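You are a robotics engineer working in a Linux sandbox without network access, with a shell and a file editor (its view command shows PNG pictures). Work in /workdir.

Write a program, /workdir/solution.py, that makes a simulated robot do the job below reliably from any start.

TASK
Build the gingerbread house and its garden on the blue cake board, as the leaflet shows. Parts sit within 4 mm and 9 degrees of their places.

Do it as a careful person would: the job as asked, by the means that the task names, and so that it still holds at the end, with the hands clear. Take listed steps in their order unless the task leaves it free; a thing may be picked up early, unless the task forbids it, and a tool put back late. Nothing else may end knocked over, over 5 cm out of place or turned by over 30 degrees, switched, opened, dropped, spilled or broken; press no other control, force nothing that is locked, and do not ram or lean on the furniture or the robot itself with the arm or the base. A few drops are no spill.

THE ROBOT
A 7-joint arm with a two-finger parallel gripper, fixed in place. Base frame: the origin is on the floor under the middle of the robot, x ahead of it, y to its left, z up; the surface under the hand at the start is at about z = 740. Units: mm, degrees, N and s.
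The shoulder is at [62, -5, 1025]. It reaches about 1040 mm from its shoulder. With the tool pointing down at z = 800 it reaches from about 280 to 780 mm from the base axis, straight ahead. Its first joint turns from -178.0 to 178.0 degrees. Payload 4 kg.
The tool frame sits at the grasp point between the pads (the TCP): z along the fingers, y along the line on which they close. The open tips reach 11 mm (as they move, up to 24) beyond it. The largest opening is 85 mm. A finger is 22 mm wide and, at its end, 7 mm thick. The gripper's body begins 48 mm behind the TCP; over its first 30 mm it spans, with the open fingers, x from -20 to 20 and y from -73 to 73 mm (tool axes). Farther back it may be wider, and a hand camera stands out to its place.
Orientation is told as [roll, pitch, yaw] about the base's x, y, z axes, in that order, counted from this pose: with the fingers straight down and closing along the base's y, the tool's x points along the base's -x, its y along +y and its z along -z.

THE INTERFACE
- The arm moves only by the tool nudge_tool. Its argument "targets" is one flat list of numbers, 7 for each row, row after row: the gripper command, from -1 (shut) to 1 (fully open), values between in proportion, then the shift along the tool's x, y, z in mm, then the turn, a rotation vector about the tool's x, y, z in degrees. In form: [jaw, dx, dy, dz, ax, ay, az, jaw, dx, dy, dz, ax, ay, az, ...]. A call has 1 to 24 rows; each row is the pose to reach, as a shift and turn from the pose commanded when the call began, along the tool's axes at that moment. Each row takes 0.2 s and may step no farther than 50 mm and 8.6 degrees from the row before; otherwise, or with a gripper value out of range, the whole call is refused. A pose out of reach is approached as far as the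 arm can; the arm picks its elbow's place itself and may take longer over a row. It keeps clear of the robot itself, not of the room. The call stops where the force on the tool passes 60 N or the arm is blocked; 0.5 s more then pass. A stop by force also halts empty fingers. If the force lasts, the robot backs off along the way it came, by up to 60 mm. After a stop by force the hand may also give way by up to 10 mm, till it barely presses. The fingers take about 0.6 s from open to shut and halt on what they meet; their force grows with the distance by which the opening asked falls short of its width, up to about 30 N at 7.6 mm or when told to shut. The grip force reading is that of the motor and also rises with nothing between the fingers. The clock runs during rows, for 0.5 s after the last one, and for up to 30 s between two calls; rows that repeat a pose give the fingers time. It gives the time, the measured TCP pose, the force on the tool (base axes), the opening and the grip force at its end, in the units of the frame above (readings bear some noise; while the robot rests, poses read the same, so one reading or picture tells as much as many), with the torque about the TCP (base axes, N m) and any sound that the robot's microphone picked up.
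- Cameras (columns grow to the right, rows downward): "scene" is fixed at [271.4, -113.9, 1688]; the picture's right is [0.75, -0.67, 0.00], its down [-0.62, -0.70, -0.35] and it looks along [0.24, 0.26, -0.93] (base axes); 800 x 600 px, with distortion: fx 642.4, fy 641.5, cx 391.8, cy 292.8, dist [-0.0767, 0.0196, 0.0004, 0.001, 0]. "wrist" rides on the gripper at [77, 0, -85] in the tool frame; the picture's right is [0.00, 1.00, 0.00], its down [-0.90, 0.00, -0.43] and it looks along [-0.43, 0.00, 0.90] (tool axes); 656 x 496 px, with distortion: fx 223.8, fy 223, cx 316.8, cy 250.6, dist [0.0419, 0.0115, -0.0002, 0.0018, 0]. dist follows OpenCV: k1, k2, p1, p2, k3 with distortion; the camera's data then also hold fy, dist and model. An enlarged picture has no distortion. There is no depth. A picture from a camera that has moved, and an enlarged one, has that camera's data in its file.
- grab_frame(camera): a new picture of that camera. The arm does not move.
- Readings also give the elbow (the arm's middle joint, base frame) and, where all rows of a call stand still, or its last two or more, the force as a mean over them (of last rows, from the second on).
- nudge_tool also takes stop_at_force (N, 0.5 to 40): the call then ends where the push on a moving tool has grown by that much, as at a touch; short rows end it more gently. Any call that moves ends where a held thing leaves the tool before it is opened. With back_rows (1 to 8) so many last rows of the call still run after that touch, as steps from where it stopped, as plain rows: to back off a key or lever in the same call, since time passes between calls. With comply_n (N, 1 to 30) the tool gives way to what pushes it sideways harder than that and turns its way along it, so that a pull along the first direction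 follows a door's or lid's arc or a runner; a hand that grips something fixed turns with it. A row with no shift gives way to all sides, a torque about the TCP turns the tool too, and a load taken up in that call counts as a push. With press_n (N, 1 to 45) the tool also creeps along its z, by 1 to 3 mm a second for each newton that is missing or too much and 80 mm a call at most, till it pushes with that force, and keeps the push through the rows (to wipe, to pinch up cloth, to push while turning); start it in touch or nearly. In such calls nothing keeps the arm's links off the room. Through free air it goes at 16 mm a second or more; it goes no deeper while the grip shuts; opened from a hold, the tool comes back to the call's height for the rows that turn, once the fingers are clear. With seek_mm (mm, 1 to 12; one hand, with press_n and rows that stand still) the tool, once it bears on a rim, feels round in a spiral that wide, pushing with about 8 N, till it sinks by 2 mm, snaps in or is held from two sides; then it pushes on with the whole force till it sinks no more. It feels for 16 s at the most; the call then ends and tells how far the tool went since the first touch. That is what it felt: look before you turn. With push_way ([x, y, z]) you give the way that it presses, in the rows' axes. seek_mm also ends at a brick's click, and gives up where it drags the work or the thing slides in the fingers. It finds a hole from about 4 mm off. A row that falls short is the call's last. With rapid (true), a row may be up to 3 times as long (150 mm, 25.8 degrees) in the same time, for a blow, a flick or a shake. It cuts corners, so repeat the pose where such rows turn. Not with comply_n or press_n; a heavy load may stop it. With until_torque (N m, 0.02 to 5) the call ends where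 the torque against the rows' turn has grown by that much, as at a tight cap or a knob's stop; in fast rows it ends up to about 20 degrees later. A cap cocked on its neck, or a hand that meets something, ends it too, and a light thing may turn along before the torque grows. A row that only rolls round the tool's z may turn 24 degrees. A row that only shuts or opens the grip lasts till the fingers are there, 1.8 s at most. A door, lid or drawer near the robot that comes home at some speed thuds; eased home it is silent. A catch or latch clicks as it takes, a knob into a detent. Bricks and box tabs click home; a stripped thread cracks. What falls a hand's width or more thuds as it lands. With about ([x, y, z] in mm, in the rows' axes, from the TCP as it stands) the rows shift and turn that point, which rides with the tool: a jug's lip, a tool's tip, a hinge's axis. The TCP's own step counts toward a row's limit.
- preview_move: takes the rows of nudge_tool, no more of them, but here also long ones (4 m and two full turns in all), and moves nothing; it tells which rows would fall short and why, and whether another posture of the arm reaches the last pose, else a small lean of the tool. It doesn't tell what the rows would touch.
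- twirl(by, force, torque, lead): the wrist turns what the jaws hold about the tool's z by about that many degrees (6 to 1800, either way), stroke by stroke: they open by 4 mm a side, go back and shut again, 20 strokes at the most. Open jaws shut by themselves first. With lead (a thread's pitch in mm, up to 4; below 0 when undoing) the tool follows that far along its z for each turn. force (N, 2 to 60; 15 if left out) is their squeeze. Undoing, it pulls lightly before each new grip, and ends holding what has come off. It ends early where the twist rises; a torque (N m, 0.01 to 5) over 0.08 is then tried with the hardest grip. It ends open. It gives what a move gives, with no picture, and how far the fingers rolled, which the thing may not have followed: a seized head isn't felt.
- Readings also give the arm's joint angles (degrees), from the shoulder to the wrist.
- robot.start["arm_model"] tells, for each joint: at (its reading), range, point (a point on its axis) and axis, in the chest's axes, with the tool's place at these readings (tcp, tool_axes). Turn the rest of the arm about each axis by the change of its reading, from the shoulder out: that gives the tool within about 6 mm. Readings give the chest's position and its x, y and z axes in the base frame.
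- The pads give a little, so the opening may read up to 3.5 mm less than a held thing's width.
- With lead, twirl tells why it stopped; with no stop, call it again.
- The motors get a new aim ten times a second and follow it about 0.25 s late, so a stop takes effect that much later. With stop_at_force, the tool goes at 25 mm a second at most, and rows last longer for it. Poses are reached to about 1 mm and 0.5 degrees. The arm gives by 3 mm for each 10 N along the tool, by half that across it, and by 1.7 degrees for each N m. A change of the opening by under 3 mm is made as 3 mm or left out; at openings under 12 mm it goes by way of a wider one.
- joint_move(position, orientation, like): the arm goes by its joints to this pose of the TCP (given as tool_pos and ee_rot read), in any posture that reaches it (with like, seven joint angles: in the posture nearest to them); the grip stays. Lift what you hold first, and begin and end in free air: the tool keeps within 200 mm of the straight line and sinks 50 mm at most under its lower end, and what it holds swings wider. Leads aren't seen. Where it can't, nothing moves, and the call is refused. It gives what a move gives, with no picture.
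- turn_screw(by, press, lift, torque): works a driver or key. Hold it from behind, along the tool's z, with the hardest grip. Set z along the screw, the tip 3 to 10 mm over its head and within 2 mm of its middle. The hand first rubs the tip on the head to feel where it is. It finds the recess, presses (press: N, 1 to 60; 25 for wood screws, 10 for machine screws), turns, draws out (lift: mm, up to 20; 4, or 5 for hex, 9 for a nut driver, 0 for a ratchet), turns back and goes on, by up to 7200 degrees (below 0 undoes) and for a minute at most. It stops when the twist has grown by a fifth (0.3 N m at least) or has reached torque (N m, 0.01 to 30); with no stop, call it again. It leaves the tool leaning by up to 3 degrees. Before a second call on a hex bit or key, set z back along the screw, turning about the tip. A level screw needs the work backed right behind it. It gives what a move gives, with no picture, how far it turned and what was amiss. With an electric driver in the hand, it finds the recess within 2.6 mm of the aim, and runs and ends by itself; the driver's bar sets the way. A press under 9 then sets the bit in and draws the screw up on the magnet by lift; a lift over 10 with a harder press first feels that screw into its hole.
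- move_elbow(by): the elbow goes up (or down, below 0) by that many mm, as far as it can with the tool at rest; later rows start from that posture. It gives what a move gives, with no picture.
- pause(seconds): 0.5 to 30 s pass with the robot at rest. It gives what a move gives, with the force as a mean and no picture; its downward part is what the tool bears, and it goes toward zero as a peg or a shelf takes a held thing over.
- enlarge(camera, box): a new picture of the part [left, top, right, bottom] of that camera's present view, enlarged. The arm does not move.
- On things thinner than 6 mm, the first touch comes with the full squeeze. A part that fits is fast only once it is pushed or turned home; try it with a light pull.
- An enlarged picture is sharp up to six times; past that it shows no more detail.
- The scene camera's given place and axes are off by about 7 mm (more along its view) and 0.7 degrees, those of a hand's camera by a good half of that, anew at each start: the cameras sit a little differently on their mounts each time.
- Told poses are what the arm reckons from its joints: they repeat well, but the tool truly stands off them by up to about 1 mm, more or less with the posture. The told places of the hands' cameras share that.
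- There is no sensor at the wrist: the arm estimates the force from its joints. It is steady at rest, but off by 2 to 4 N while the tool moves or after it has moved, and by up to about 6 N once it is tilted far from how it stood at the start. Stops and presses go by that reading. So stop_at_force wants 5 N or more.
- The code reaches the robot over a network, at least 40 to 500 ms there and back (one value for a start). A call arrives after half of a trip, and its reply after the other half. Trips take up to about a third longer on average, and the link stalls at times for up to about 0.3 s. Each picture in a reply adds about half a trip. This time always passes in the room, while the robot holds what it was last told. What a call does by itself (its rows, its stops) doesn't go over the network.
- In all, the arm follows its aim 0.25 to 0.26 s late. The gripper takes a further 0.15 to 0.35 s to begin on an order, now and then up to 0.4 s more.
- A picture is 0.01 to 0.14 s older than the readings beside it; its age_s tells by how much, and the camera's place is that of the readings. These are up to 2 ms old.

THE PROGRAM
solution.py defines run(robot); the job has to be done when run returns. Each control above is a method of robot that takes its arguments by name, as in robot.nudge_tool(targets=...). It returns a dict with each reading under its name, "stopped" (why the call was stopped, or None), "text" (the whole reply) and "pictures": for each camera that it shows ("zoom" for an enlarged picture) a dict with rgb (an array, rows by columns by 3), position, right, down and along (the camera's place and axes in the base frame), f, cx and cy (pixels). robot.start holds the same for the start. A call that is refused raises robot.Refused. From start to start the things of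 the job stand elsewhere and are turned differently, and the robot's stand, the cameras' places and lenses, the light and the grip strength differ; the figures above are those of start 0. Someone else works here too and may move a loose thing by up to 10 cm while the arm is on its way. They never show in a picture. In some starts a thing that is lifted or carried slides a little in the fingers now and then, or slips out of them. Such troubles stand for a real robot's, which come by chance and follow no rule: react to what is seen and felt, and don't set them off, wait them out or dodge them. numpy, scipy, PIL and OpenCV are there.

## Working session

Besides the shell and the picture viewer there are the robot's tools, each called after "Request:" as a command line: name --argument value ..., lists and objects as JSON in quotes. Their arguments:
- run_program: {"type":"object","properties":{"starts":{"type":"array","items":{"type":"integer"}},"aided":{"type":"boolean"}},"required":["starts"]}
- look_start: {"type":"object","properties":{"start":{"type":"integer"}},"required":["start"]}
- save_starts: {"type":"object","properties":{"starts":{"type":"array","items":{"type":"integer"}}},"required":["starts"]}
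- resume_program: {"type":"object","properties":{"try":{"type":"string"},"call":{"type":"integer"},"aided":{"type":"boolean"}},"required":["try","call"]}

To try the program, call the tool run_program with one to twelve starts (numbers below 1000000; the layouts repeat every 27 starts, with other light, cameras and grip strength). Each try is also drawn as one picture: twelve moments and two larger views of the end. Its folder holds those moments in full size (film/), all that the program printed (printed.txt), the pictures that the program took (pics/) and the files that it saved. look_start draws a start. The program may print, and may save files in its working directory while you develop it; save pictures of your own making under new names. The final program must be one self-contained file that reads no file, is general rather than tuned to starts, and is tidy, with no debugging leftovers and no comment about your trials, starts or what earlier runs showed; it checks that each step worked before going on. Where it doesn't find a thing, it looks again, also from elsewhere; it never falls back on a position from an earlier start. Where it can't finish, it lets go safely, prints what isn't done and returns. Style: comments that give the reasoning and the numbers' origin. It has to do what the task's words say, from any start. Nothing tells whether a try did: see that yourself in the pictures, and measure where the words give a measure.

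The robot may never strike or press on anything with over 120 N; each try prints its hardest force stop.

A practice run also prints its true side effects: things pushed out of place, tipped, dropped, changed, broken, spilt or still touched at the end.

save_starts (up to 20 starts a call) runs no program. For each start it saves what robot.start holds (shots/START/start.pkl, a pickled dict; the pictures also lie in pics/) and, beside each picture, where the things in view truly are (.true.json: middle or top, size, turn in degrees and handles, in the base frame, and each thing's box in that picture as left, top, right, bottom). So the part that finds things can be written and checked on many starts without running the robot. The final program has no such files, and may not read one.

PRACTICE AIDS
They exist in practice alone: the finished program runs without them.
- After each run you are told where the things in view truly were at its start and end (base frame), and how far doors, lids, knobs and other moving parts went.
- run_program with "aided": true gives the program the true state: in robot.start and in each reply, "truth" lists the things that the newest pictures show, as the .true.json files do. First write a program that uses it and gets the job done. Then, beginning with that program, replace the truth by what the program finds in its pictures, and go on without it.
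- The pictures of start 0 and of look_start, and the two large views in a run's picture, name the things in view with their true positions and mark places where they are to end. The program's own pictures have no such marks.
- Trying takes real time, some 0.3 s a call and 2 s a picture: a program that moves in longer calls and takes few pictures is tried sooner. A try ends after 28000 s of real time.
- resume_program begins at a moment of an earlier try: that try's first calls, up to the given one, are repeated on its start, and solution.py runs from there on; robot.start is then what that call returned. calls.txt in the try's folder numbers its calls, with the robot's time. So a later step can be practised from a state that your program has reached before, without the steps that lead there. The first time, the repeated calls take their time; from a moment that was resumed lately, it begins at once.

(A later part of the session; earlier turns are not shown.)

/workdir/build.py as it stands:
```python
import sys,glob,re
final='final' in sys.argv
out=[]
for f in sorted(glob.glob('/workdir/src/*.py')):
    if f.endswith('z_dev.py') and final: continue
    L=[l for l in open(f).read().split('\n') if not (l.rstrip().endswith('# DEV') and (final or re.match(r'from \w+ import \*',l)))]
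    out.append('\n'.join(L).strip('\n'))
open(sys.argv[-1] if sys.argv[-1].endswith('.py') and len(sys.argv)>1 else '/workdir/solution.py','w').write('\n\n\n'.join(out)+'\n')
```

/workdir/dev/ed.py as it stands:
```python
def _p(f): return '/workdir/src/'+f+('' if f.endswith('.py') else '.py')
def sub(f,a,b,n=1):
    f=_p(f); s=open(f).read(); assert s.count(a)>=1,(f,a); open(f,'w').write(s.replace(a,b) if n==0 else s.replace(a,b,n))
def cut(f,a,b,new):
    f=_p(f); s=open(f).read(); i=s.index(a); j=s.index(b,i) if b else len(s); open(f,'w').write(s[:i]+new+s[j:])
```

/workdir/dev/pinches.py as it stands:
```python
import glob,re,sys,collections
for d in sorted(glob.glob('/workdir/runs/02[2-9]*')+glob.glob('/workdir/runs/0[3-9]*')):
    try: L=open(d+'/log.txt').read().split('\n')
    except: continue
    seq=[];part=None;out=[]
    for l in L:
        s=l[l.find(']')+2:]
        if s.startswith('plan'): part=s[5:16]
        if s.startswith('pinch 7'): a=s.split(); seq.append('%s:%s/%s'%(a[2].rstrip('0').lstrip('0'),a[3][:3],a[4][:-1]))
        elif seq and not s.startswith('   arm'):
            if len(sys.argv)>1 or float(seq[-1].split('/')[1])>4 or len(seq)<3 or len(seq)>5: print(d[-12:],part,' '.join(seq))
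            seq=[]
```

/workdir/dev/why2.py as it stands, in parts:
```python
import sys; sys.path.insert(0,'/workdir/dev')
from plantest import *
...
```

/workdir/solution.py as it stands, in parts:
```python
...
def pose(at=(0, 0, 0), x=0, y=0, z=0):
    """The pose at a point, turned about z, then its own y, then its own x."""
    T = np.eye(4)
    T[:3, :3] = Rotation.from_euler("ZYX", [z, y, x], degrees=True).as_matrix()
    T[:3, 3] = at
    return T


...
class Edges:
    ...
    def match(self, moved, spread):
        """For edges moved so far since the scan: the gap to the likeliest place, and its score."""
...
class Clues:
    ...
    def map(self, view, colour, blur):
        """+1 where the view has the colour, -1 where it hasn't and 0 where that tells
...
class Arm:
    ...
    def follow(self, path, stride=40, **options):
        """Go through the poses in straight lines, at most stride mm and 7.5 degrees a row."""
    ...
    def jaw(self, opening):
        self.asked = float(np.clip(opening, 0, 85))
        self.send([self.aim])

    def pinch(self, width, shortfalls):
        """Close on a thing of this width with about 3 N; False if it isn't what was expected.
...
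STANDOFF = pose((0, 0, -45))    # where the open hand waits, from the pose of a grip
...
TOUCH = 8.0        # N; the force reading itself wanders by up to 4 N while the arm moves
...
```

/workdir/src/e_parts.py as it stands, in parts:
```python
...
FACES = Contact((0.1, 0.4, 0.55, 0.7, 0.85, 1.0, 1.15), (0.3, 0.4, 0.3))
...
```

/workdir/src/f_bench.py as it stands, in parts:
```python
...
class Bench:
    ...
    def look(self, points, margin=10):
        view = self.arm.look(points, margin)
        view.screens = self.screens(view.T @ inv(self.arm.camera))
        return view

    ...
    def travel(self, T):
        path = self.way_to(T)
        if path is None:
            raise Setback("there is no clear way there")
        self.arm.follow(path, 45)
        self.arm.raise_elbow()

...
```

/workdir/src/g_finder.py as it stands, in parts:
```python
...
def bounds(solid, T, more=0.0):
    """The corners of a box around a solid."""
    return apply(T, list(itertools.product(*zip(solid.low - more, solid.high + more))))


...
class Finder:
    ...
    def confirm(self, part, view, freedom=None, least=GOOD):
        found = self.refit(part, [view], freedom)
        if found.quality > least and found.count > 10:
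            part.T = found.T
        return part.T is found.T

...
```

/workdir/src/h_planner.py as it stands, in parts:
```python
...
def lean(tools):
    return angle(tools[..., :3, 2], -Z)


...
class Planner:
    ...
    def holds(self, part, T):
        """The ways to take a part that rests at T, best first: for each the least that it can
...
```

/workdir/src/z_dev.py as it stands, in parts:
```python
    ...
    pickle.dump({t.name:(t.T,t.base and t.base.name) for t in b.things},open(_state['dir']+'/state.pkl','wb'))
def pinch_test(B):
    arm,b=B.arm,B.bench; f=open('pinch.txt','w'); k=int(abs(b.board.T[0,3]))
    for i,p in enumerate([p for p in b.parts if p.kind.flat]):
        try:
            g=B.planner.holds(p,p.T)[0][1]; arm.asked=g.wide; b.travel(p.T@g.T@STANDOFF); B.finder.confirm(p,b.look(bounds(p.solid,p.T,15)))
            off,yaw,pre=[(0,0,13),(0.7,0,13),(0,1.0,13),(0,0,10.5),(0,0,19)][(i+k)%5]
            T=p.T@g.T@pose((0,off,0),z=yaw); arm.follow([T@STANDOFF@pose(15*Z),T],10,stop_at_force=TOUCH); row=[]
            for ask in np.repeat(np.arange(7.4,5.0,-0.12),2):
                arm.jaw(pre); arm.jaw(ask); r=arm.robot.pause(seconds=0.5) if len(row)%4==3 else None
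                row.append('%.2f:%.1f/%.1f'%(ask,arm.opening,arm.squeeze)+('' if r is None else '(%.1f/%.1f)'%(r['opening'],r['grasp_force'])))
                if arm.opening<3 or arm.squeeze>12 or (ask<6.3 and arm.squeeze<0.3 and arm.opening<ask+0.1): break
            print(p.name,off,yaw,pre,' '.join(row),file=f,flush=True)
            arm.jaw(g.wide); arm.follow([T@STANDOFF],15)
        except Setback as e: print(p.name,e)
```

Request:
run_program --starts '[2,3,6]' --aided true

```text
start 2: the program ran to its end; ended at 1345 s after 890 calls; force stops 0; side effects: tree low broken; figure broken; picture: runs/028_start2/film.png
truly, at the start (base frame, mm): blue cake board middle [508.0, 214.0, 754.0], turned 10.0 degrees; gingerbread window gable middle [603.0, 438.0, 803.0], turned -90.0 degrees; gingerbread door gable middle [648.0, 438.0, 803.0], turned -90.0 degrees; gingerbread side piece middle [378.0, 438.0, 781.0], turned -90.0 degrees; gingerbread side piece middle [423.0, 438.0, 781.0], turned -90.0 degrees; gingerbread roof piece middle [478.0, -18.0, 762.0], turned 0.0 degrees; gingerbread roof piece middle [570.0, -18.0, 762.0], turned 0.0 degrees; gingerbread chimney middle [648.0, -18.0, 768.0], turned -90.0 degrees; forked tree half middle [513.0, 438.0, 783.0], turned -90.0 degrees; pointed tree half middle [558.0, 438.0, 793.0], turned -90.0 degrees; gingerbread figure middle [468.0, 438.0, 783.0], turned -90.0 degrees; red lollipop middle [647.0, -66.0, 784.0], turned -90.0 degrees; yellow lollipop middle [650.0, 27.0, 784.0], turned -90.0 degrees; gingerbread fence middle [373.0, -18.0, 766.0], turned -90.0 degrees; gingerbread fence middle [415.0, -18.0, 766.0], turned -90.0 degrees; flat holder middle [513.0, -18.0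, 752.0], turned -90.0 degrees
truly, at the end (base frame, mm): blue cake board middle [508.0, 214.0, 754.0], turned 10.0 degrees; gingerbread window gable middle [602.0, 438.0, 803.0], turned -91.0 degrees; gingerbread door gable middle [647.0, 436.0, 803.0], turned -90.0 degrees; gingerbread side piece middle [377.0, 438.0, 781.0], turned -90.0 degrees; gingerbread side piece middle [422.0, 439.0, 781.0], turned -90.0 degrees; gingerbread roof piece middle [478.0, -18.0, 762.0], turned 0.0 degrees; gingerbread roof piece middle [570.0, -18.0, 762.0], turned 0.0 degrees; gingerbread chimney middle [648.0, -18.0, 768.0], turned -90.0 degrees; forked tree half middle [-4853.0, -7898.0, -59967.0], turned -91.0 degrees; pointed tree half middle [557.0, 437.0, 793.0], turned -91.0 degrees; gingerbread figure middle [-6853.0, -7897.0, -59967.0], turned -90.0 degrees; red lollipop middle [645.0, -67.0, 784.0], turned -89.0 degrees; yellow lollipop middle [650.0, 26.0, 784.0], turned -89.0 degrees; gingerbread fence middle [372.0, -18.0, 766.0], turned -90.0 degrees; gingerbread fence middle [414.0, -18.0, 766.0], turned -90.0 degrees; flat holder middle [513.0, -18.0, 752.0], turned -90.0 degrees
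All parts are in their places.

start 3: the program ran to its end; ended at 1269 s after 897 calls; force stops 0; side effects: tree low broken; figure broken; picture: runs/028_start3/film.png
truly, at the start (base frame, mm): blue cake board middle [293.0, 503.0, 754.0], turned -46.0 degrees; gingerbread window gable middle [161.0, 723.0, 803.0], turned -44.0 degrees; gingerbread door gable middle [192.0, 755.0, 803.0], turned -44.0 degrees; gingerbread side piece middle [3.0, 562.0, 781.0], turned -44.0 degrees; gingerbread side piece middle [35.0, 594.0, 781.0], turned -44.0 degrees; gingerbread roof piece middle [421.0, 325.0, 762.0], turned 45.0 degrees; gingerbread roof piece middle [486.0, 390.0, 762.0], turned 45.0 degrees; gingerbread chimney middle [542.0, 446.0, 768.0], turned -45.0 degrees; forked tree half middle [98.0, 659.0, 783.0], turned -44.0 degrees; pointed tree half middle [129.0, 691.0, 793.0], turned -44.0 degrees; gingerbread figure middle [66.0, 626.0, 783.0], turned -44.0 degrees; red lollipop middle [574.0, 411.0, 784.0], turned -45.0 degrees; yellow lollipop middle [511.0, 479.0, 784.0], turned -45.0 degrees; gingerbread fence middle [347.0, 251.0, 766.0], turned -45.0 degrees; gingerbread fence middle [377.0, 281.0, 766.0], turned -45.0 degrees; peg block middle [467.0, 142.0, 760.0], turned -45.0 degrees
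truly, at the end (base frame, mm): blue cake board middle [293.0, 503.0, 754.0], turned -46.0 degrees; gingerbread window gable middle [161.0, 723.0, 803.0], turned -45.0 degrees; gingerbread door gable middle [192.0, 755.0, 803.0], turned -44.0 degrees; gingerbread side piece middle [3.0, 562.0, 781.0], turned -44.0 degrees; gingerbread side piece middle [35.0, 595.0, 781.0], turned -45.0 degrees; gingerbread roof piece middle [422.0, 326.0, 762.0], turned 45.0 degrees; gingerbread roof piece middle [487.0, 391.0, 762.0], turned 45.0 degrees; gingerbread chimney middle [542.0, 446.0, 768.0], turned -45.0 degrees; forked tree half middle [2229.0, -9015.0, -59967.0], turned -44.0 degrees; pointed tree half middle [129.0, 691.0, 793.0], turned -45.0 degrees; gingerbread figure middle [815.0, -10429.0, -59967.0], turned -45.0 degrees; red lollipop middle [574.0, 410.0, 784.0], turned -44.0 degrees; yellow lollipop middle [512.0, 478.0, 784.0], turned -44.0 degrees; gingerbread fence middle [348.0, 251.0, 766.0], turned -45.0 degrees; gingerbread fence middle [377.0, 281.0, 766.0], turned -45.0 degrees; flat holder middle [446.0, 350.0, 752.0], turned -45.0 degrees
All parts are in their places.

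start 6: the program ran to its end; ended at 1048 s after 771 calls; force stops 0; side effects: gable back broken; tree low broken; tree top broken; wall broken; picture: runs/028_start6/film.png
truly, at the start (base frame, mm): blue cake board middle [578.0, 207.0, 754.0], turned -88.0 degrees; gingerbread window gable middle [578.0, 429.0, 803.0], turned -92.0 degrees; gingerbread door gable middle [623.0, 427.0, 803.0], turned -92.0 degrees; gingerbread side piece middle [353.0, 436.0, 781.0], turned -92.0 degrees; gingerbread side piece middle [398.0, 435.0, 781.0], turned -92.0 degrees; gingerbread roof piece middle [478.0, -18.0, 762.0], turned 0.0 degrees; gingerbread roof piece middle [570.0, -18.0, 762.0], turned 0.0 degrees; gingerbread chimney middle [648.0, -18.0, 768.0], turned -90.0 degrees; forked tree half middle [488.0, 432.0, 783.0], turned -92.0 degrees; pointed tree half middle [533.0, 430.0, 793.0], turned -92.0 degrees; gingerbread figure middle [443.0, 433.0, 783.0], turned -92.0 degrees; red lollipop middle [647.0, -66.0, 784.0], turned -90.0 degrees; yellow lollipop middle [650.0, 27.0, 784.0], turned -90.0 degrees; gingerbread fence middle [373.0, -18.0, 766.0], turned -90.0 degrees; gingerbread fence middle [415.0, -18.0, 766.0], turned -90.0 degrees; peg block middle [380.0, -180.0, 760.0], turned -90.0 degrees
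truly, at the end (base frame, mm): blue cake board middle [578.0, 207.0, 754.0], turned -88.0 degrees; gingerbread window gable middle [-3853.0, -7898.0, -59947.0], turned -92.0 degrees; gingerbread door gable middle [623.0, 427.0, 803.0], turned -92.0 degrees; gingerbread side piece middle [353.0, 436.0, 781.0], turned -92.0 degrees; gingerbread side piece middle [-11853.0, -7895.0, -59969.0], turned -92.0 degrees; gingerbread roof piece middle [478.0, -18.0, 762.0], turned 0.0 degrees; gingerbread roof piece middle [570.0, -18.0, 762.0], turned 0.0 degrees; gingerbread chimney middle [648.0, -18.0, 768.0], turned -90.0 degrees; forked tree half middle [-4853.0, -7898.0, -59967.0], turned -93.0 degrees; pointed tree half middle [533.0, 430.0, 793.0], turned -92.0 degrees; gingerbread figure middle [443.0, 433.0, 783.0], turned -92.0 degrees; red lollipop middle [646.0, -67.0, 784.0], turned -89.0 degrees; yellow lollipop middle [650.0, 26.0, 784.0], turned -90.0 degrees; gingerbread fence middle [373.0, -18.0, 766.0], turned -90.0 degrees; gingerbread fence middle [414.0, -19.0, 766.0], turned -90.0 degrees; flat holder middle [513.0, -18.0, 752.0], turned -90.0 degrees
All parts are in their places.
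```

```bash
cd /workdir && python - <<'E'
import glob,re
for f in sorted(glob.glob('runs/028_*/pinch.txt')):
    print(f)
    for l in open(f):
        w=l.split(); k=[i for i,x in enumerate(w) if ':' in x][0]
        rows=[re.match(r'([\d.]+):([\d.]+)/([\d.]+)',x).groups() for x in w[k:]]
        rows=[tuple(map(float,r)) for r in rows]
        low=[r[0] for r in rows if r[2]<2.0 and r[0]>5.1]
        print('  ',' '.join(w[:k]),'| last weak ask',min(low,default=None),'| end',w[-2:], '| max before',max(r[2] for r in rows[:-1]))
E
python - <<'E'
import sys; sys.path.insert(0,'/workdir/dev')
from ed import *
cut('z_dev.py',"            off,yaw,pre=[","            arm.jaw(g.wide); arm.follow([T@STANDOFF],15)",'''            off,yaw=[(0,0),(0.7,0),(0,1.0),(-0.5,-0.7),(0,0)][(i+k)%5]
            T=p.T@g.T@pose((0,off,0),z=yaw); arm.follow([T@STANDOFF@pose(15*Z),T],10,stop_at_force=TOUCH); row=[]
            for pre,ask in [(None,6.0),(None,5.85),(13,6.0),(None,6.15),(13,5.85),(13,6.15)]*5:
                arm.jaw(g.wide)
                if pre: arm.jaw(pre)
                arm.jaw(ask); r=arm.robot.pause(seconds=0.5)
                row.append('%s>%.2f:%.1f/%.1f'%(pre or g.wide,ask,arm.opening,arm.squeeze)+('' if r is None else '(%.1f/%.1f)'%(r['opening'],r['grasp_force'])))
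                if arm.opening<3 or arm.squeeze>12 or (arm.squeeze<0.3 and arm.opening<ask+0.1): break
            print(p.name,off,yaw,' '.join(row),file=f,flush=True)
''')
E
cd /workdir; python build.py; grep -n "for pre,ask" solution.py
```

```text
runs/028_start2/pinch.txt
   window gable 0 1.0 13 | last weak ask 6.68 | end ['5.00:7.2/4.8', '5.00:7.2/4.7'] | max before 5.8
   door gable 0 0 10.5 | last weak ask 6.44 | end ['5.00:7.2/5.2', '5.00:7.2/5.6'] | max before 5.9
   left side piece 0 0 19 | last weak ask 6.44 | end ['5.00:6.8/5.8', '5.00:6.8/6.0'] | max before 6.0
   right side piece 0 0 13 | last weak ask 6.56 | end ['5.00:6.8/4.9', '5.00:6.8/5.5'] | max before 6.2
   forked tree half 0.7 0 13 | last weak ask 6.92 | end ['5.48:6.8/4.4', '5.36:8.8/21.2'] | max before 5.2
   pointed tree half 0 1.0 13 | last weak ask 6.44 | end ['5.00:7.2/5.5', '5.00:7.2/5.3'] | max before 6.2
   figure 0 0 10.5 | last weak ask 6.56 | end ['5.60:6.8/4.7(6.8/4.3)', '5.48:8.8/21.9'] | max before 5.2
   left fence 0 0 19 | last weak ask 6.44 | end ['5.00:6.8/5.2', '5.00:6.8/5.7'] | max before 6.2
   right fence 0 0 13 | last weak ask 6.56 | end ['5.00:6.8/5.3', '5.00:6.8/6.4'] | max before 6.0
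runs/028_start3/pinch.txt
   window gable 0 1.0 13 | last weak ask 6.32 | end ['5.00:6.8/4.9', '5.00:6.8/4.8'] | max before 5.3
   door gable 0 0 10.5 | last weak ask 6.68 | end ['5.00:6.8/5.0', '5.00:6.8/4.4'] | max before 5.1
   left side piece 0 0 19 | last weak ask 6.56 | end ['5.00:6.8/3.9', '5.00:6.8/4.6'] | max before 5.2
   right side piece 0 0 13 | last weak ask 6.44 | end ['5.00:6.8/4.8', '5.00:6.8/4.3'] | max before 4.9
   forked tree half 0.7 0 13 | last weak ask 6.68 | end ['5.48:6.8/4.3', '5.36:8.4/33.8'] | max before 4.5
   pointed tree half 0 1.0 13 | last weak ask 6.32 | end ['5.00:6.8/4.2', '5.00:6.8/4.7'] | max before 5.0
   figure 0 0 10.5 | last weak ask 6.68 | end ['5.36:6.8/4.0', '5.36:8.9/20.9(8.9/20.2)'] | max before 4.4
   left fence 0 0 19 | last weak ask 6.68 | end ['5.00:6.8/4.1', '5.00:6.8/4.5'] | max before 5.1
   right fence 0 0 13 | last weak ask 6.68 | end ['5.00:6.8/5.1', '5.00:6.8/4.3'] | max before 5.3
runs/028_start6/pinch.txt
   window gable 0 0 10.5 | last weak ask 5.72 | end ['5.48:6.9/2.7', '5.36:6.0/16.7'] | max before 2.9
   door gable 0 0 19 | last weak ask 6.2 | end ['5.48:6.9/2.6', '5.36:6.9/18.8'] | max before 2.8
   left side piece 0 0 13 | last weak ask 5.6 | end ['5.48:6.9/2.8', '5.36:6.9/18.5'] | max before 2.8
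   right side piece 0.7 0 13 | last weak ask 5.36 | end ['5.48:6.9/2.6', '5.36:0.0/1.1'] | max before 2.8
   forked tree half 0 1.0 13 | last weak ask 5.72 | end ['5.60:7.1/2.3(7.1/2.2)', '5.48:8.7/21.5'] | max before 2.5
   pointed tree half 0 0 10.5 | last weak ask 5.6 | end ['5.48:6.9/2.5', '5.36:6.9/18.4'] | max before 3.1
   figure 0 0 19 | last weak ask 5.6 | end ['5.60:6.9/1.6(6.9/2.0)', '5.48:6.9/19.2'] | max before 2.8
   left fence 0 0 13 | last weak ask 5.48 | end ['5.48:6.9/2.1', '5.36:6.9/18.6'] | max before 2.8
   right fence 0.7 0 13 | last weak ask 5.48 | end ['5.48:6.9/2.0', '5.36:6.9/17.7'] | max before 2.5
2291:            for pre,ask in [(None,6.0),(None,5.85),(13,6.0),(None,6.15),(13,5.85),(13,6.15)]*5:
```

Request:
run_program --starts '[2,6,7]' --aided true

```text
start 2: the program ran to its end; ended at 1511 s after 1025 calls; force stops 0; side effects: none; picture: runs/029_start2/film.png
truly, at the start (base frame, mm): blue cake board middle [508.0, 214.0, 754.0], turned 10.0 degrees; gingerbread window gable middle [603.0, 438.0, 803.0], turned -90.0 degrees; gingerbread door gable middle [648.0, 438.0, 803.0], turned -90.0 degrees; gingerbread side piece middle [378.0, 438.0, 781.0], turned -90.0 degrees; gingerbread side piece middle [423.0, 438.0, 781.0], turned -90.0 degrees; gingerbread roof piece middle [478.0, -18.0, 762.0], turned 0.0 degrees; gingerbread roof piece middle [570.0, -18.0, 762.0], turned 0.0 degrees; gingerbread chimney middle [648.0, -18.0, 768.0], turned -90.0 degrees; forked tree half middle [513.0, 438.0, 783.0], turned -90.0 degrees; pointed tree half middle [558.0, 438.0, 793.0], turned -90.0 degrees; gingerbread figure middle [468.0, 438.0, 783.0], turned -90.0 degrees; red lollipop middle [647.0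, -66.0, 784.0], turned -90.0 degrees; yellow lollipop middle [650.0, 27.0, 784.0], turned -90.0 degrees; gingerbread fence middle [373.0, -18.0, 766.0], turned -90.0 degrees; gingerbread fence middle [415.0, -18.0, 766.0], turned -90.0 degrees; flat holder middle [513.0, -18.0, 752.0], turned -90.0 degrees
truly, at the end (base frame, mm): blue cake board middle [508.0, 214.0, 754.0], turned 10.0 degrees; gingerbread window gable middle [602.0, 438.0, 803.0], turned -91.0 degrees; gingerbread door gable middle [647.0, 438.0, 803.0], turned -90.0 degrees; gingerbread side piece middle [376.0, 438.0, 781.0], turned -90.0 degrees; gingerbread side piece middle [422.0, 438.0, 781.0], turned -90.0 degrees; gingerbread roof piece middle [478.0, -18.0, 762.0], turned 0.0 degrees; gingerbread roof piece middle [570.0, -18.0, 762.0], turned 0.0 degrees; gingerbread chimney middle [648.0, -18.0, 768.0], turned -90.0 degrees; forked tree half middle [512.0, 438.0, 783.0], turned -91.0 degrees; pointed tree half middle [557.0, 438.0, 793.0], turned -91.0 degrees; gingerbread figure middle [466.0, 438.0, 783.0], turned -90.0 degrees; red lollipop middle [646.0, -67.0, 784.0], turned -89.0 degrees; yellow lollipop middle [650.0, 26.0, 784.0], turned -89.0 degrees; gingerbread fence middle [373.0, -18.0, 766.0], turned -90.0 degrees; gingerbread fence middle [415.0, -18.0, 766.0], turned -90.0 degrees; flat holder middle [513.0, -18.0, 752.0], turned -90.0 degrees
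All parts are in their places.

start 6: the program ran to its end; ended at 1333 s after 1021 calls; force stops 0; side effects: none; picture: runs/029_start6/film.png
truly, at the start (base frame, mm): blue cake board middle [578.0, 207.0, 754.0], turned -88.0 degrees; gingerbread window gable middle [578.0, 429.0, 803.0], turned -92.0 degrees; gingerbread door gable middle [623.0, 427.0, 803.0], turned -92.0 degrees; gingerbread side piece middle [353.0, 436.0, 781.0], turned -92.0 degrees; gingerbread side piece middle [398.0, 435.0, 781.0], turned -92.0 degrees; gingerbread roof piece middle [478.0, -18.0, 762.0], turned 0.0 degrees; gingerbread roof piece middle [570.0, -18.0, 762.0], turned 0.0 degrees; gingerbread chimney middle [648.0, -18.0, 768.0], turned -90.0 degrees; forked tree half middle [488.0, 432.0, 783.0], turned -92.0 degrees; pointed tree half middle [533.0, 430.0, 793.0], turned -92.0 degrees; gingerbread figure middle [443.0, 433.0, 783.0], turned -92.0 degrees; red lollipop middle [647.0, -66.0, 784.0], turned -90.0 degrees; yellow lollipop middle [650.0, 27.0, 784.0], turned -90.0 degrees; gingerbread fence middle [373.0, -18.0, 766.0], turned -90.0 degrees; gingerbread fence middle [415.0, -18.0, 766.0], turned -90.0 degrees; peg block middle [380.0, -180.0, 760.0], turned -90.0 degrees
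truly, at the end (base frame, mm): blue cake board middle [578.0, 207.0, 754.0], turned -88.0 degrees; gingerbread window gable middle [578.0, 429.0, 803.0], turned -92.0 degrees; gingerbread door gable middle [623.0, 427.0, 803.0], turned -92.0 degrees; gingerbread side piece middle [352.0, 436.0, 781.0], turned -92.0 degrees; gingerbread side piece middle [398.0, 435.0, 781.0], turned -92.0 degrees; gingerbread roof piece middle [478.0, -18.0, 762.0], turned 0.0 degrees; gingerbread roof piece middle [570.0, -18.0, 762.0], turned 0.0 degrees; gingerbread chimney middle [648.0, -18.0, 768.0], turned -90.0 degrees; forked tree half middle [488.0, 432.0, 783.0], turned -93.0 degrees; pointed tree half middle [533.0, 430.0, 793.0], turned -92.0 degrees; gingerbread figure middle [443.0, 433.0, 783.0], turned -92.0 degrees; red lollipop middle [646.0, -67.0, 784.0], turned -89.0 degrees; yellow lollipop middle [650.0, 26.0, 784.0], turned -89.0 degrees; gingerbread fence middle [372.0, -18.0, 766.0], turned -90.0 degrees; gingerbread fence middle [414.0, -18.0, 766.0], turned -90.0 degrees; flat holder middle [513.0, -18.0, 752.0], turned -90.0 degrees
All parts are in their places.

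start 7: the program ran to its end; ended at 1544 s after 1021 calls; force stops 0; side effects: none; picture: runs/029_start7/film.png
truly, at the start (base frame, mm): blue cake board middle [263.0, 485.0, 754.0], turned -143.0 degrees; gingerbread window gable middle [187.0, 736.0, 803.0], turned -45.0 degrees; gingerbread door gable middle [219.0, 768.0, 803.0], turned -45.0 degrees; gingerbread side piece middle [28.0, 577.0, 781.0], turned -45.0 degrees; gingerbread side piece middle [60.0, 609.0, 781.0], turned -45.0 degrees; gingerbread roof piece middle [421.0, 325.0, 762.0], turned 45.0 degrees; gingerbread roof piece middle [486.0, 390.0, 762.0], turned 45.0 degrees; gingerbread chimney middle [542.0, 446.0, 768.0], turned -45.0 degrees; forked tree half middle [124.0, 672.0, 783.0], turned -45.0 degrees; pointed tree half middle [155.0, 704.0, 793.0], turned -45.0 degrees; gingerbread figure middle [92.0, 641.0, 783.0], turned -45.0 degrees; red lollipop middle [574.0, 411.0, 784.0], turned -45.0 degrees; yellow lollipop middle [511.0, 479.0, 784.0], turned -45.0 degrees; gingerbread fence middle [347.0, 251.0, 766.0], turned -45.0 degrees; gingerbread fence middle [377.0, 281.0, 766.0], turned -45.0 degrees; folded t-shirt middle [612.0, 255.0, 771.0], turned -44.0 degrees
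truly, at the end (base frame, mm): blue cake board middle [263.0, 485.0, 754.0], turned -143.0 degrees; gingerbread window gable middle [187.0, 736.0, 803.0], turned -44.0 degrees; gingerbread door gable middle [219.0, 768.0, 803.0], turned -45.0 degrees; gingerbread side piece middle [28.0, 576.0, 781.0], turned -45.0 degrees; gingerbread side piece middle [60.0, 609.0, 781.0], turned -45.0 degrees; gingerbread roof piece middle [421.0, 325.0, 762.0], turned 45.0 degrees; gingerbread roof piece middle [486.0, 389.0, 762.0], turned 45.0 degrees; gingerbread chimney middle [541.0, 445.0, 768.0], turned -45.0 degrees; forked tree half middle [124.0, 673.0, 783.0], turned -46.0 degrees; pointed tree half middle [156.0, 705.0, 793.0], turned -45.0 degrees; gingerbread figure middle [92.0, 641.0, 783.0], turned -45.0 degrees; red lollipop middle [574.0, 409.0, 784.0], turned -44.0 degrees; yellow lollipop middle [509.0, 474.0, 784.0], turned -45.0 degrees; gingerbread fence middle [346.0, 250.0, 766.0], turned -45.0 degrees; gingerbread fence middle [376.0, 280.0, 766.0], turned -45.0 degrees; flat holder middle [445.0, 349.0, 752.0], turned -45.0 degrees
All parts are in their places.
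```

```bash
cd /workdir && python - <<'E'
import glob,re,collections,numpy as np
for f in sorted(glob.glob('runs/029_*/pinch.txt')):
    print(f); D=collections.defaultdict(list)
    for l in open(f):
        for m in re.finditer(r'(\d+)>([\d.]+):([\d.]+)/([\d.]+)\(([\d.]+)/([\d.]+)\)',l):
            pre,ask,o,g,o2,g2=map(float,m.groups()); D[pre,ask].append((o,g,g2))
    for k in sorted(D):
        a=np.array(D[k]); print('  ',k,len(a),'open %.1f-%.1f'%(a[:,0].min(),a[:,0].max()),'g pct',np.percentile(a[:,1],[0,10,50,90,100]).round(1),'later',np.percentile(a[:,2],[0,10,50,90,100]).round(1))
E
head -2 runs/029_start6/pinch.txt | cut -c1-700
```

```text
runs/029_start2/pinch.txt
   (13.0, 5.85) 45 open 6.8-7.2 g pct [4.5 4.8 5.4 5.8 6.6] later [4.2 4.8 5.5 5.9 6. ]
   (13.0, 6.0) 45 open 6.8-7.2 g pct [4.4 4.8 5.5 5.9 6.2] later [4.3 4.6 5.4 5.9 6.2]
   (13.0, 6.15) 45 open 6.8-7.2 g pct [3.8 4.8 5.6 6.  6.3] later [4.4 4.6 5.5 5.9 6.1]
   (18.0, 5.85) 45 open 6.8-7.2 g pct [4.  4.8 5.4 5.8 6.4] later [4.  4.7 5.4 5.8 6.2]
   (18.0, 6.0) 45 open 6.8-7.2 g pct [4.3 4.7 5.5 6.2 6.7] later [4.4 4.7 5.4 6.  7.1]
   (18.0, 6.15) 45 open 6.8-7.2 g pct [4.4 4.9 5.4 5.8 6.2] later [4.4 4.8 5.4 5.9 6.1]
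runs/029_start6/pinch.txt
   (13.0, 5.85) 45 open 6.9-7.1 g pct [1.8 1.9 2.4 2.7 3. ] later [1.3 2.  2.3 2.7 3. ]
   (13.0, 6.0) 45 open 6.9-7.1 g pct [1.5 1.9 2.4 2.9 3.1] later [1.8 2.  2.4 2.8 3.1]
   (13.0, 6.15) 45 open 6.9-7.1 g pct [1.7 2.  2.3 2.9 3.3] later [1.6 2.  2.4 2.7 3. ]
   (18.0, 5.85) 45 open 6.9-7.1 g pct [1.6 1.8 2.1 2.6 3.1] later [1.5 1.8 2.2 2.6 3.1]
   (18.0, 6.0) 45 open 6.9-7.1 g pct [1.3 1.8 2.3 2.7 3.6] later [1.5 1.8 2.3 2.8 3.4]
   (18.0, 6.15) 45 open 6.9-7.1 g pct [1.6 1.8 2.3 2.6 3. ] later [1.7 1.9 2.2 2.7 3. ]
runs/029_start7/pinch.txt
   (13.0, 5.85) 45 open 6.8-7.2 g pct [4.5 4.8 5.7 6.3 6.6] later [4.7 4.9 5.7 6.1 6.6]
   (13.0, 6.0) 45 open 6.8-7.2 g pct [4.6 4.9 5.7 6.1 6.3] later [4.8 5.  5.7 6.2 6.4]
   (13.0, 6.15) 45 open 6.8-7.2 g pct [4.5 4.8 5.7 6.3 6.6] later [4.4 4.8 5.7 6.2 6.7]
   (18.0, 5.85) 45 open 6.8-7.2 g pct [4.  5.  5.6 6.1 6.5] later [3.8 4.9 5.6 6.1 6.3]
   (18.0, 6.0) 45 open 6.8-7.2 g pct [1.3 4.8 5.7 6.3 6.5] later [2.1 4.8 5.6 6.3 6.6]
   (18.0, 6.15) 45 open 6.8-7.2 g pct [4.5 5.  5.7 6.2 6.6] later [4.5 4.8 5.7 6.  6.6]
window gable -0.5 -0.7 18>6.00:7.1/3.6(7.1/3.4) 18>5.85:7.1/3.1(7.1/3.1) 13>6.00:7.1/2.6(7.1/2.5) 18>6.15:6.9/2.4(6.9/2.3) 13>5.85:6.9/2.7(6.9/2.5) 13>6.15:6.9/3.0(6.9/2.2) 18>6.00:6.9/2.5(6.9/2.9) 18>5.85:6.9/2.0(6.9/2.3) 13>6.00:6.9/2.4(6.9/2.2) 18>6.15:6.9/2.1(6.9/2.4) 13>5.85:6.9/2.5(6.9/2.7) 13>6.15:6.9/3.2(6.9/2.2) 18>6.00:6.9/2.0(6.9/2.5) 18>5.85:6.9/2.7(6.9/2.3) 13>6.00:6.9/2.6(6.9/2.2) 18>6.15:6.9/1.8(6.9/2.1) 13>5.85:6.9/2.8(6.9/2.1) 13>6.15:6.9/2.2(6.9/2.3) 18>6.00:6.9/2.3(6.9/2.1) 18>5.85:6.9/2.3(6.9/1.9) 13>6.00:6.9/2.9(6.9/2.2) 18>6.15:6.9/1.8(6.9/2.0) 13>5.85:6.9/2.7(6.9/2.0) 13>6.15:6.9/2.2(6.9/2.6) 18>6.00:6.9/2.0(6.9/2.5) 18>5.85:6.9/2.5(6.9/1.9) 13>6.00:6.9/1.8(6.9/2.2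) 18
door gable 0 0 18>6.00:7.1/2.1(7.1/2.4) 18>5.85:7.1/2.1(7.1/2.3) 13>6.00:6.9/2.1(6.9/2.0) 18>6.15:6.9/2.5(6.9/3.0) 13>5.85:6.9/2.6(6.9/2.2) 13>6.15:6.9/2.2(6.9/2.5) 18>6.00:6.9/2.4(6.9/2.7) 18>5.85:6.9/1.8(6.9/2.2) 13>6.00:6.9/2.1(6.9/2.1) 18>6.15:6.9/2.0(6.9/1.9) 13>5.85:6.9/2.5(6.9/2.9) 13>6.15:6.9/2.3(6.9/2.4) 18>6.00:6.9/2.6(6.9/3.0) 18>5.85:6.9/2.0(6.9/2.2) 13>6.00:6.9/2.6(6.9/2.6) 18>6.15:6.9/2.3(6.9/2.3) 13>5.85:6.9/2.3(6.9/2.1) 13>6.15:6.9/2.7(6.9/2.4) 18>6.00:6.9/2.7(6.9/2.4) 18>5.85:6.9/2.3(6.9/2.3) 13>6.00:6.9/2.1(6.9/2.0) 18>6.15:6.9/2.0(6.9/2.2) 13>5.85:6.9/2.8(6.9/2.4) 13>6.15:6.9/2.3(6.9/2.3) 18>6.00:6.9/2.6(6.9/2.5) 18>5.85:6.9/2.1(6.9/1.7) 13>6.00:6.9/3.0(6.9/3.1) 18>6.15:6.
```

```bash
cd /workdir && python - <<'E'
import sys; sys.path.insert(0,'/workdir/dev')
from ed import *
cut('z_dev.py',"def pinch_test(B):",None,'''def pinch_test(B):
    arm,b=B.arm,B.bench; f=open('pinch.txt','w')
    for i,p in enumerate(b.parts):
        if i<2: continue
        try:
            hs=[h for h in B.planner.holds(p,p.T) if h[1].contact is not FACES and np.isfinite(h[2]())]
            if not hs: continue
            g=hs[0][1]; arm.asked=g.wide; b.travel(p.T@g.T@STANDOFF); B.finder.confirm(p,b.look(bounds(p.solid,p.T,15)))
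            T=p.T@g.T; arm.follow([T@STANDOFF@pose(15*Z),T],10,stop_at_force=TOUCH); row=[]
            for short in np.repeat(np.arange(0.2,4.0,0.2),2):
                arm.jaw(g.wide); arm.jaw(g.width-short)
                row.append('%.1f:%.1f/%.1f'%(short,arm.opening-g.width,arm.squeeze))
                if arm.squeeze>14 or 'crash' in str(_state.get('heard')): break
            print(p.name,'%.1f'%g.width,'tilt %.0f'%lean(T),' '.join(row),file=f,flush=True)
            arm.jaw(g.wide); arm.follow([T@STANDOFF],15)
        except Setback as e: print(p.name,e)
''')
E
python build.py && python dev/pinches.py 2>&1 | tail -30
```

```text
/024_start44 door gable  .1:7.6/0.0 .4:7.6/0.1 .55:7.1/0.7 .7:7.1/1.9 .85:7.1/2.2 1.:7.1/3.8
/024_start44 forked tree .1:6.9/3.0
/024_start44 pointed tre .1:7.6/0.1 .4:7.1/3.3
/025_start30 right side  .1:7.6/0.1 .4:7.1/0.1 .55:6.9/0.5 .7:6.9/2.3 .85:6.9/2.3 1.:6.9/2.8
/025_start30 forked tree .1:7.6/0.1 .4:7.1/0.1 .55:6.9/0.8 .7:6.9/2.1 .85:6.9/2.0 1.:6.9/2.7
/025_start30 forked tree .1:7.6/0.1 .4:6.9/3.1
/025_start30 pointed tre .1:7.6/0.1 .4:7.6/0.0 .55:7.1/0.1 .7:7.1/0.8 .85:7.1/2.2 1.:7.1/3.0
/025_start32 pointed tre .1:7.5/0.0 .4:7.1/3.1
/025_start32 left fence  .1:6.8/2.5
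/026_start27 forked tree .1:7.3/3.6
/026_start27 pointed tre .1:7.6/0.1 .4:7.3/4.0
/026_start27 figure 0.03 .1:6.9/0.0 .4:6.9/3.1
/026_start27 left fence  .1:6.9/3.3
/026_start27 left fence  .1:7.6/0.0 .4:0.0/0.0 .55:5.9/0.0 .7:5.9/0.1 .85:5.9/0.0 1.:5.6/0.0 1.15:5.6/0.0
/026_start29 pointed tre .1:7.7/0.2 .4:7.3/4.2
/026_start29 figure 0.00 .1:6.6/1.0 .4:6.6/3.2
/026_start29 figure 0.16 .1:8.0/0.0 .4:6.6/4.0
/026_start29 left fence  .1:8.0/0.0 .4:7.3/3.2
/026_start34 window gabl .1:7.1/2.2 .4:7.1/3.3
/026_start34 forked tree .1:7.6/0.1 .4:6.7/3.6
/026_start34 figure 0.00 .1:6.7/0.6 .4:6.7/3.4
/026_start34 left fence  .1:8.0/0.0 .4:6.7/3.3
/026_start49 pointed tre .1:7.4/0.1 .4:7.0/3.6
/026_start49 figure 0.00 .1:7.0/0.3 .4:6.6/2.6
/026_start49 left fence  .1:8.2/0.1 .4:6.6/3.4
/026_start51 window gabl .1:7.1/0.1 .4:6.7/0.0 .55:6.7/2.0 .7:6.7/2.0 .85:6.7/1.9 1.:6.7/2.3
/026_start51 door gable  .1:7.6/0.0 .4:7.6/0.1 .55:7.1/0.2 .7:7.1/0.5 .85:7.1/1.9 1.:7.1/2.2
/026_start51 right side  .1:7.6/0.0 .4:7.1/0.1 .55:7.1/0.2 .7:6.7/1.7 .85:6.7/2.1 1.:6.7/1.9
/026_start51 forked tree .1:7.6/0.1 .4:7.6/0.1 .55:7.1/0.1 .7:6.7/1.7 .85:6.7/1.4 1.:6.7/2.2
/026_start51 pointed tre .1:8.0/0.0 .4:7.1/2.5
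```

Request:
run_program --starts '[2,6,11]' --aided true

```text
start 2: the program ran to its end; ended at 1061 s after 656 calls; force stops 0; side effects: none; picture: runs/030_start2/film.png
truly, at the start (base frame, mm): blue cake board middle [508.0, 214.0, 754.0], turned 10.0 degrees; gingerbread window gable middle [603.0, 438.0, 803.0], turned -90.0 degrees; gingerbread door gable middle [648.0, 438.0, 803.0], turned -90.0 degrees; gingerbread side piece middle [378.0, 438.0, 781.0], turned -90.0 degrees; gingerbread side piece middle [423.0, 438.0, 781.0], turned -90.0 degrees; gingerbread roof piece middle [478.0, -18.0, 762.0], turned 0.0 degrees; gingerbread roof piece middle [570.0, -18.0, 762.0], turned 0.0 degrees; gingerbread chimney middle [648.0, -18.0, 768.0], turned -90.0 degrees; forked tree half middle [513.0, 438.0, 783.0], turned -90.0 degrees; pointed tree half middle [558.0, 438.0, 793.0], turned -90.0 degrees; gingerbread figure middle [468.0, 438.0, 783.0], turned -90.0 degrees; red lollipop middle [647.0, -66.0, 784.0], turned -90.0 degrees; yellow lollipop middle [650.0, 27.0, 784.0], turned -90.0 degrees; gingerbread fence middle [373.0, -18.0, 766.0], turned -90.0 degrees; gingerbread fence middle [415.0, -18.0, 766.0], turned -90.0 degrees; flat holder middle [513.0, -18.0, 752.0], turned -90.0 degrees
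truly, at the end (base frame, mm): blue cake board middle [508.0, 214.0, 754.0], turned 10.0 degrees; gingerbread window gable middle [603.0, 438.0, 803.0], turned -90.0 degrees; gingerbread door gable middle [648.0, 438.0, 803.0], turned -90.0 degrees; gingerbread side piece middle [378.0, 438.0, 781.0], turned -90.0 degrees; gingerbread side piece middle [423.0, 438.0, 781.0], turned -90.0 degrees; gingerbread roof piece middle [477.0, -18.0, 762.0], turned 0.0 degrees; gingerbread roof piece middle [570.0, -18.0, 762.0], turned 0.0 degrees; gingerbread chimney middle [648.0, -18.0, 768.0], turned -90.0 degrees; forked tree half middle [513.0, 438.0, 783.0], turned -90.0 degrees; pointed tree half middle [558.0, 438.0, 793.0], turned -90.0 degrees; gingerbread figure middle [468.0, 438.0, 783.0], turned -90.0 degrees; red lollipop middle [646.0, -66.0, 784.0], turned -89.0 degrees; yellow lollipop middle [650.0, 26.0, 784.0], turned -88.0 degrees; gingerbread fence middle [373.0, -17.0, 766.0], turned -90.0 degrees; gingerbread fence middle [415.0, -18.0, 766.0], turned -90.0 degrees; flat holder middle [513.0, -18.0, 752.0], turned -90.0 degrees
All parts are in their places.

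start 6: the program ran to its end; ended at 1404 s after 1002 calls; force stops 0; side effects: none; picture: runs/030_start6/film.png
truly, at the start (base frame, mm): blue cake board middle [578.0, 207.0, 754.0], turned -88.0 degrees; gingerbread window gable middle [578.0, 429.0, 803.0], turned -92.0 degrees; gingerbread door gable middle [623.0, 427.0, 803.0], turned -92.0 degrees; gingerbread side piece middle [353.0, 436.0, 781.0], turned -92.0 degrees; gingerbread side piece middle [398.0, 435.0, 781.0], turned -92.0 degrees; gingerbread roof piece middle [478.0, -18.0, 762.0], turned 0.0 degrees; gingerbread roof piece middle [570.0, -18.0, 762.0], turned 0.0 degrees; gingerbread chimney middle [648.0, -18.0, 768.0], turned -90.0 degrees; forked tree half middle [488.0, 432.0, 783.0], turned -92.0 degrees; pointed tree half middle [533.0, 430.0, 793.0], turned -92.0 degrees; gingerbread figure middle [443.0, 433.0, 783.0], turned -92.0 degrees; red lollipop middle [647.0, -66.0, 784.0], turned -90.0 degrees; yellow lollipop middle [650.0, 27.0, 784.0], turned -90.0 degrees; gingerbread fence middle [373.0, -18.0, 766.0], turned -90.0 degrees; gingerbread fence middle [415.0, -18.0, 766.0], turned -90.0 degrees; peg block middle [380.0, -180.0, 760.0], turned -90.0 degrees
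truly, at the end (base frame, mm): blue cake board middle [578.0, 207.0, 754.0], turned -88.0 degrees; gingerbread window gable middle [578.0, 429.0, 803.0], turned -92.0 degrees; gingerbread door gable middle [623.0, 427.0, 803.0], turned -92.0 degrees; gingerbread side piece middle [353.0, 436.0, 781.0], turned -92.0 degrees; gingerbread side piece middle [398.0, 434.0, 781.0], turned -92.0 degrees; gingerbread roof piece middle [478.0, -21.0, 762.0], turned -1.0 degrees; gingerbread roof piece middle [570.0, -20.0, 762.0], turned 0.0 degrees; gingerbread chimney middle [648.0, -18.0, 768.0], turned -90.0 degrees; forked tree half middle [488.0, 431.0, 783.0], turned -92.0 degrees; pointed tree half middle [533.0, 430.0, 793.0], turned -92.0 degrees; gingerbread figure middle [443.0, 433.0, 783.0], turned -92.0 degrees; red lollipop middle [646.0, -68.0, 784.0], turned -85.0 degrees; yellow lollipop middle [650.0, 24.0, 784.0], turned -87.0 degrees; gingerbread fence middle [373.0, -19.0, 766.0], turned -91.0 degrees; gingerbread fence middle [415.0, -19.0, 766.0], turned -90.0 degrees; flat holder middle [513.0, -19.0, 752.0], turned -90.0 degrees
All parts are in their places.

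start 11: the program ran to its end; ended at 1358 s after 957 calls; force stops 0; side effects: roof broken; picture: runs/030_start11/film.png
truly, at the start (base frame, mm): blue cake board middle [529.0, 258.0, 754.0], turned -86.0 degrees; gingerbread window gable middle [531.0, 483.0, 803.0], turned -93.0 degrees; gingerbread door gable middle [576.0, 481.0, 803.0], turned -93.0 degrees; gingerbread side piece middle [306.0, 494.0, 781.0], turned -93.0 degrees; gingerbread side piece middle [351.0, 492.0, 781.0], turned -93.0 degrees; gingerbread roof piece middle [416.0, 38.0, 762.0], turned 0.0 degrees; gingerbread roof piece middle [508.0, 37.0, 762.0], turned 0.0 degrees; gingerbread chimney middle [586.0, 37.0, 768.0], turned -90.0 degrees; forked tree half middle [441.0, 487.0, 783.0], turned -93.0 degrees; pointed tree half middle [486.0, 485.0, 793.0], turned -93.0 degrees; gingerbread figure middle [396.0, 490.0, 783.0], turned -93.0 degrees; red lollipop middle [585.0, -11.0, 784.0], turned -90.0 degrees; yellow lollipop middle [587.0, 82.0, 784.0], turned -90.0 degrees; gingerbread fence middle [311.0, 38.0, 766.0], turned -90.0 degrees; gingerbread fence middle [353.0, 38.0, 766.0], turned -90.0 degrees; slotted holder middle [441.0, 487.0, 749.0], turned -93.0 degrees
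truly, at the end (base frame, mm): blue cake board middle [529.0, 258.0, 754.0], turned -86.0 degrees; gingerbread window gable middle [531.0, 483.0, 803.0], turned -93.0 degrees; gingerbread door gable middle [576.0, 481.0, 803.0], turned -93.0 degrees; gingerbread side piece middle [306.0, 494.0, 781.0], turned -93.0 degrees; gingerbread side piece middle [351.0, 491.0, 781.0], turned -93.0 degrees; gingerbread roof piece middle [416.0, 38.0, 762.0], turned 0.0 degrees; gingerbread roof piece middle [-13903.0, -7844.0, -59988.0], turned 0.0 degrees; gingerbread chimney middle [586.0, 37.0, 768.0], turned -90.0 degrees; forked tree half middle [441.0, 488.0, 783.0], turned -93.0 degrees; pointed tree half middle [486.0, 485.0, 793.0], turned -93.0 degrees; gingerbread figure middle [396.0, 489.0, 783.0], turned -93.0 degrees; red lollipop middle [584.0, -11.0, 784.0], turned -87.0 degrees; yellow lollipop middle [588.0, 81.0, 784.0], turned -87.0 degrees; gingerbread fence middle [311.0, 38.0, 766.0], turned -90.0 degrees; gingerbread fence middle [353.0, 37.0, 766.0], turned -91.0 degrees; flat holder middle [451.0, 37.0, 752.0], turned -90.0 degrees
All parts are in their places.
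```

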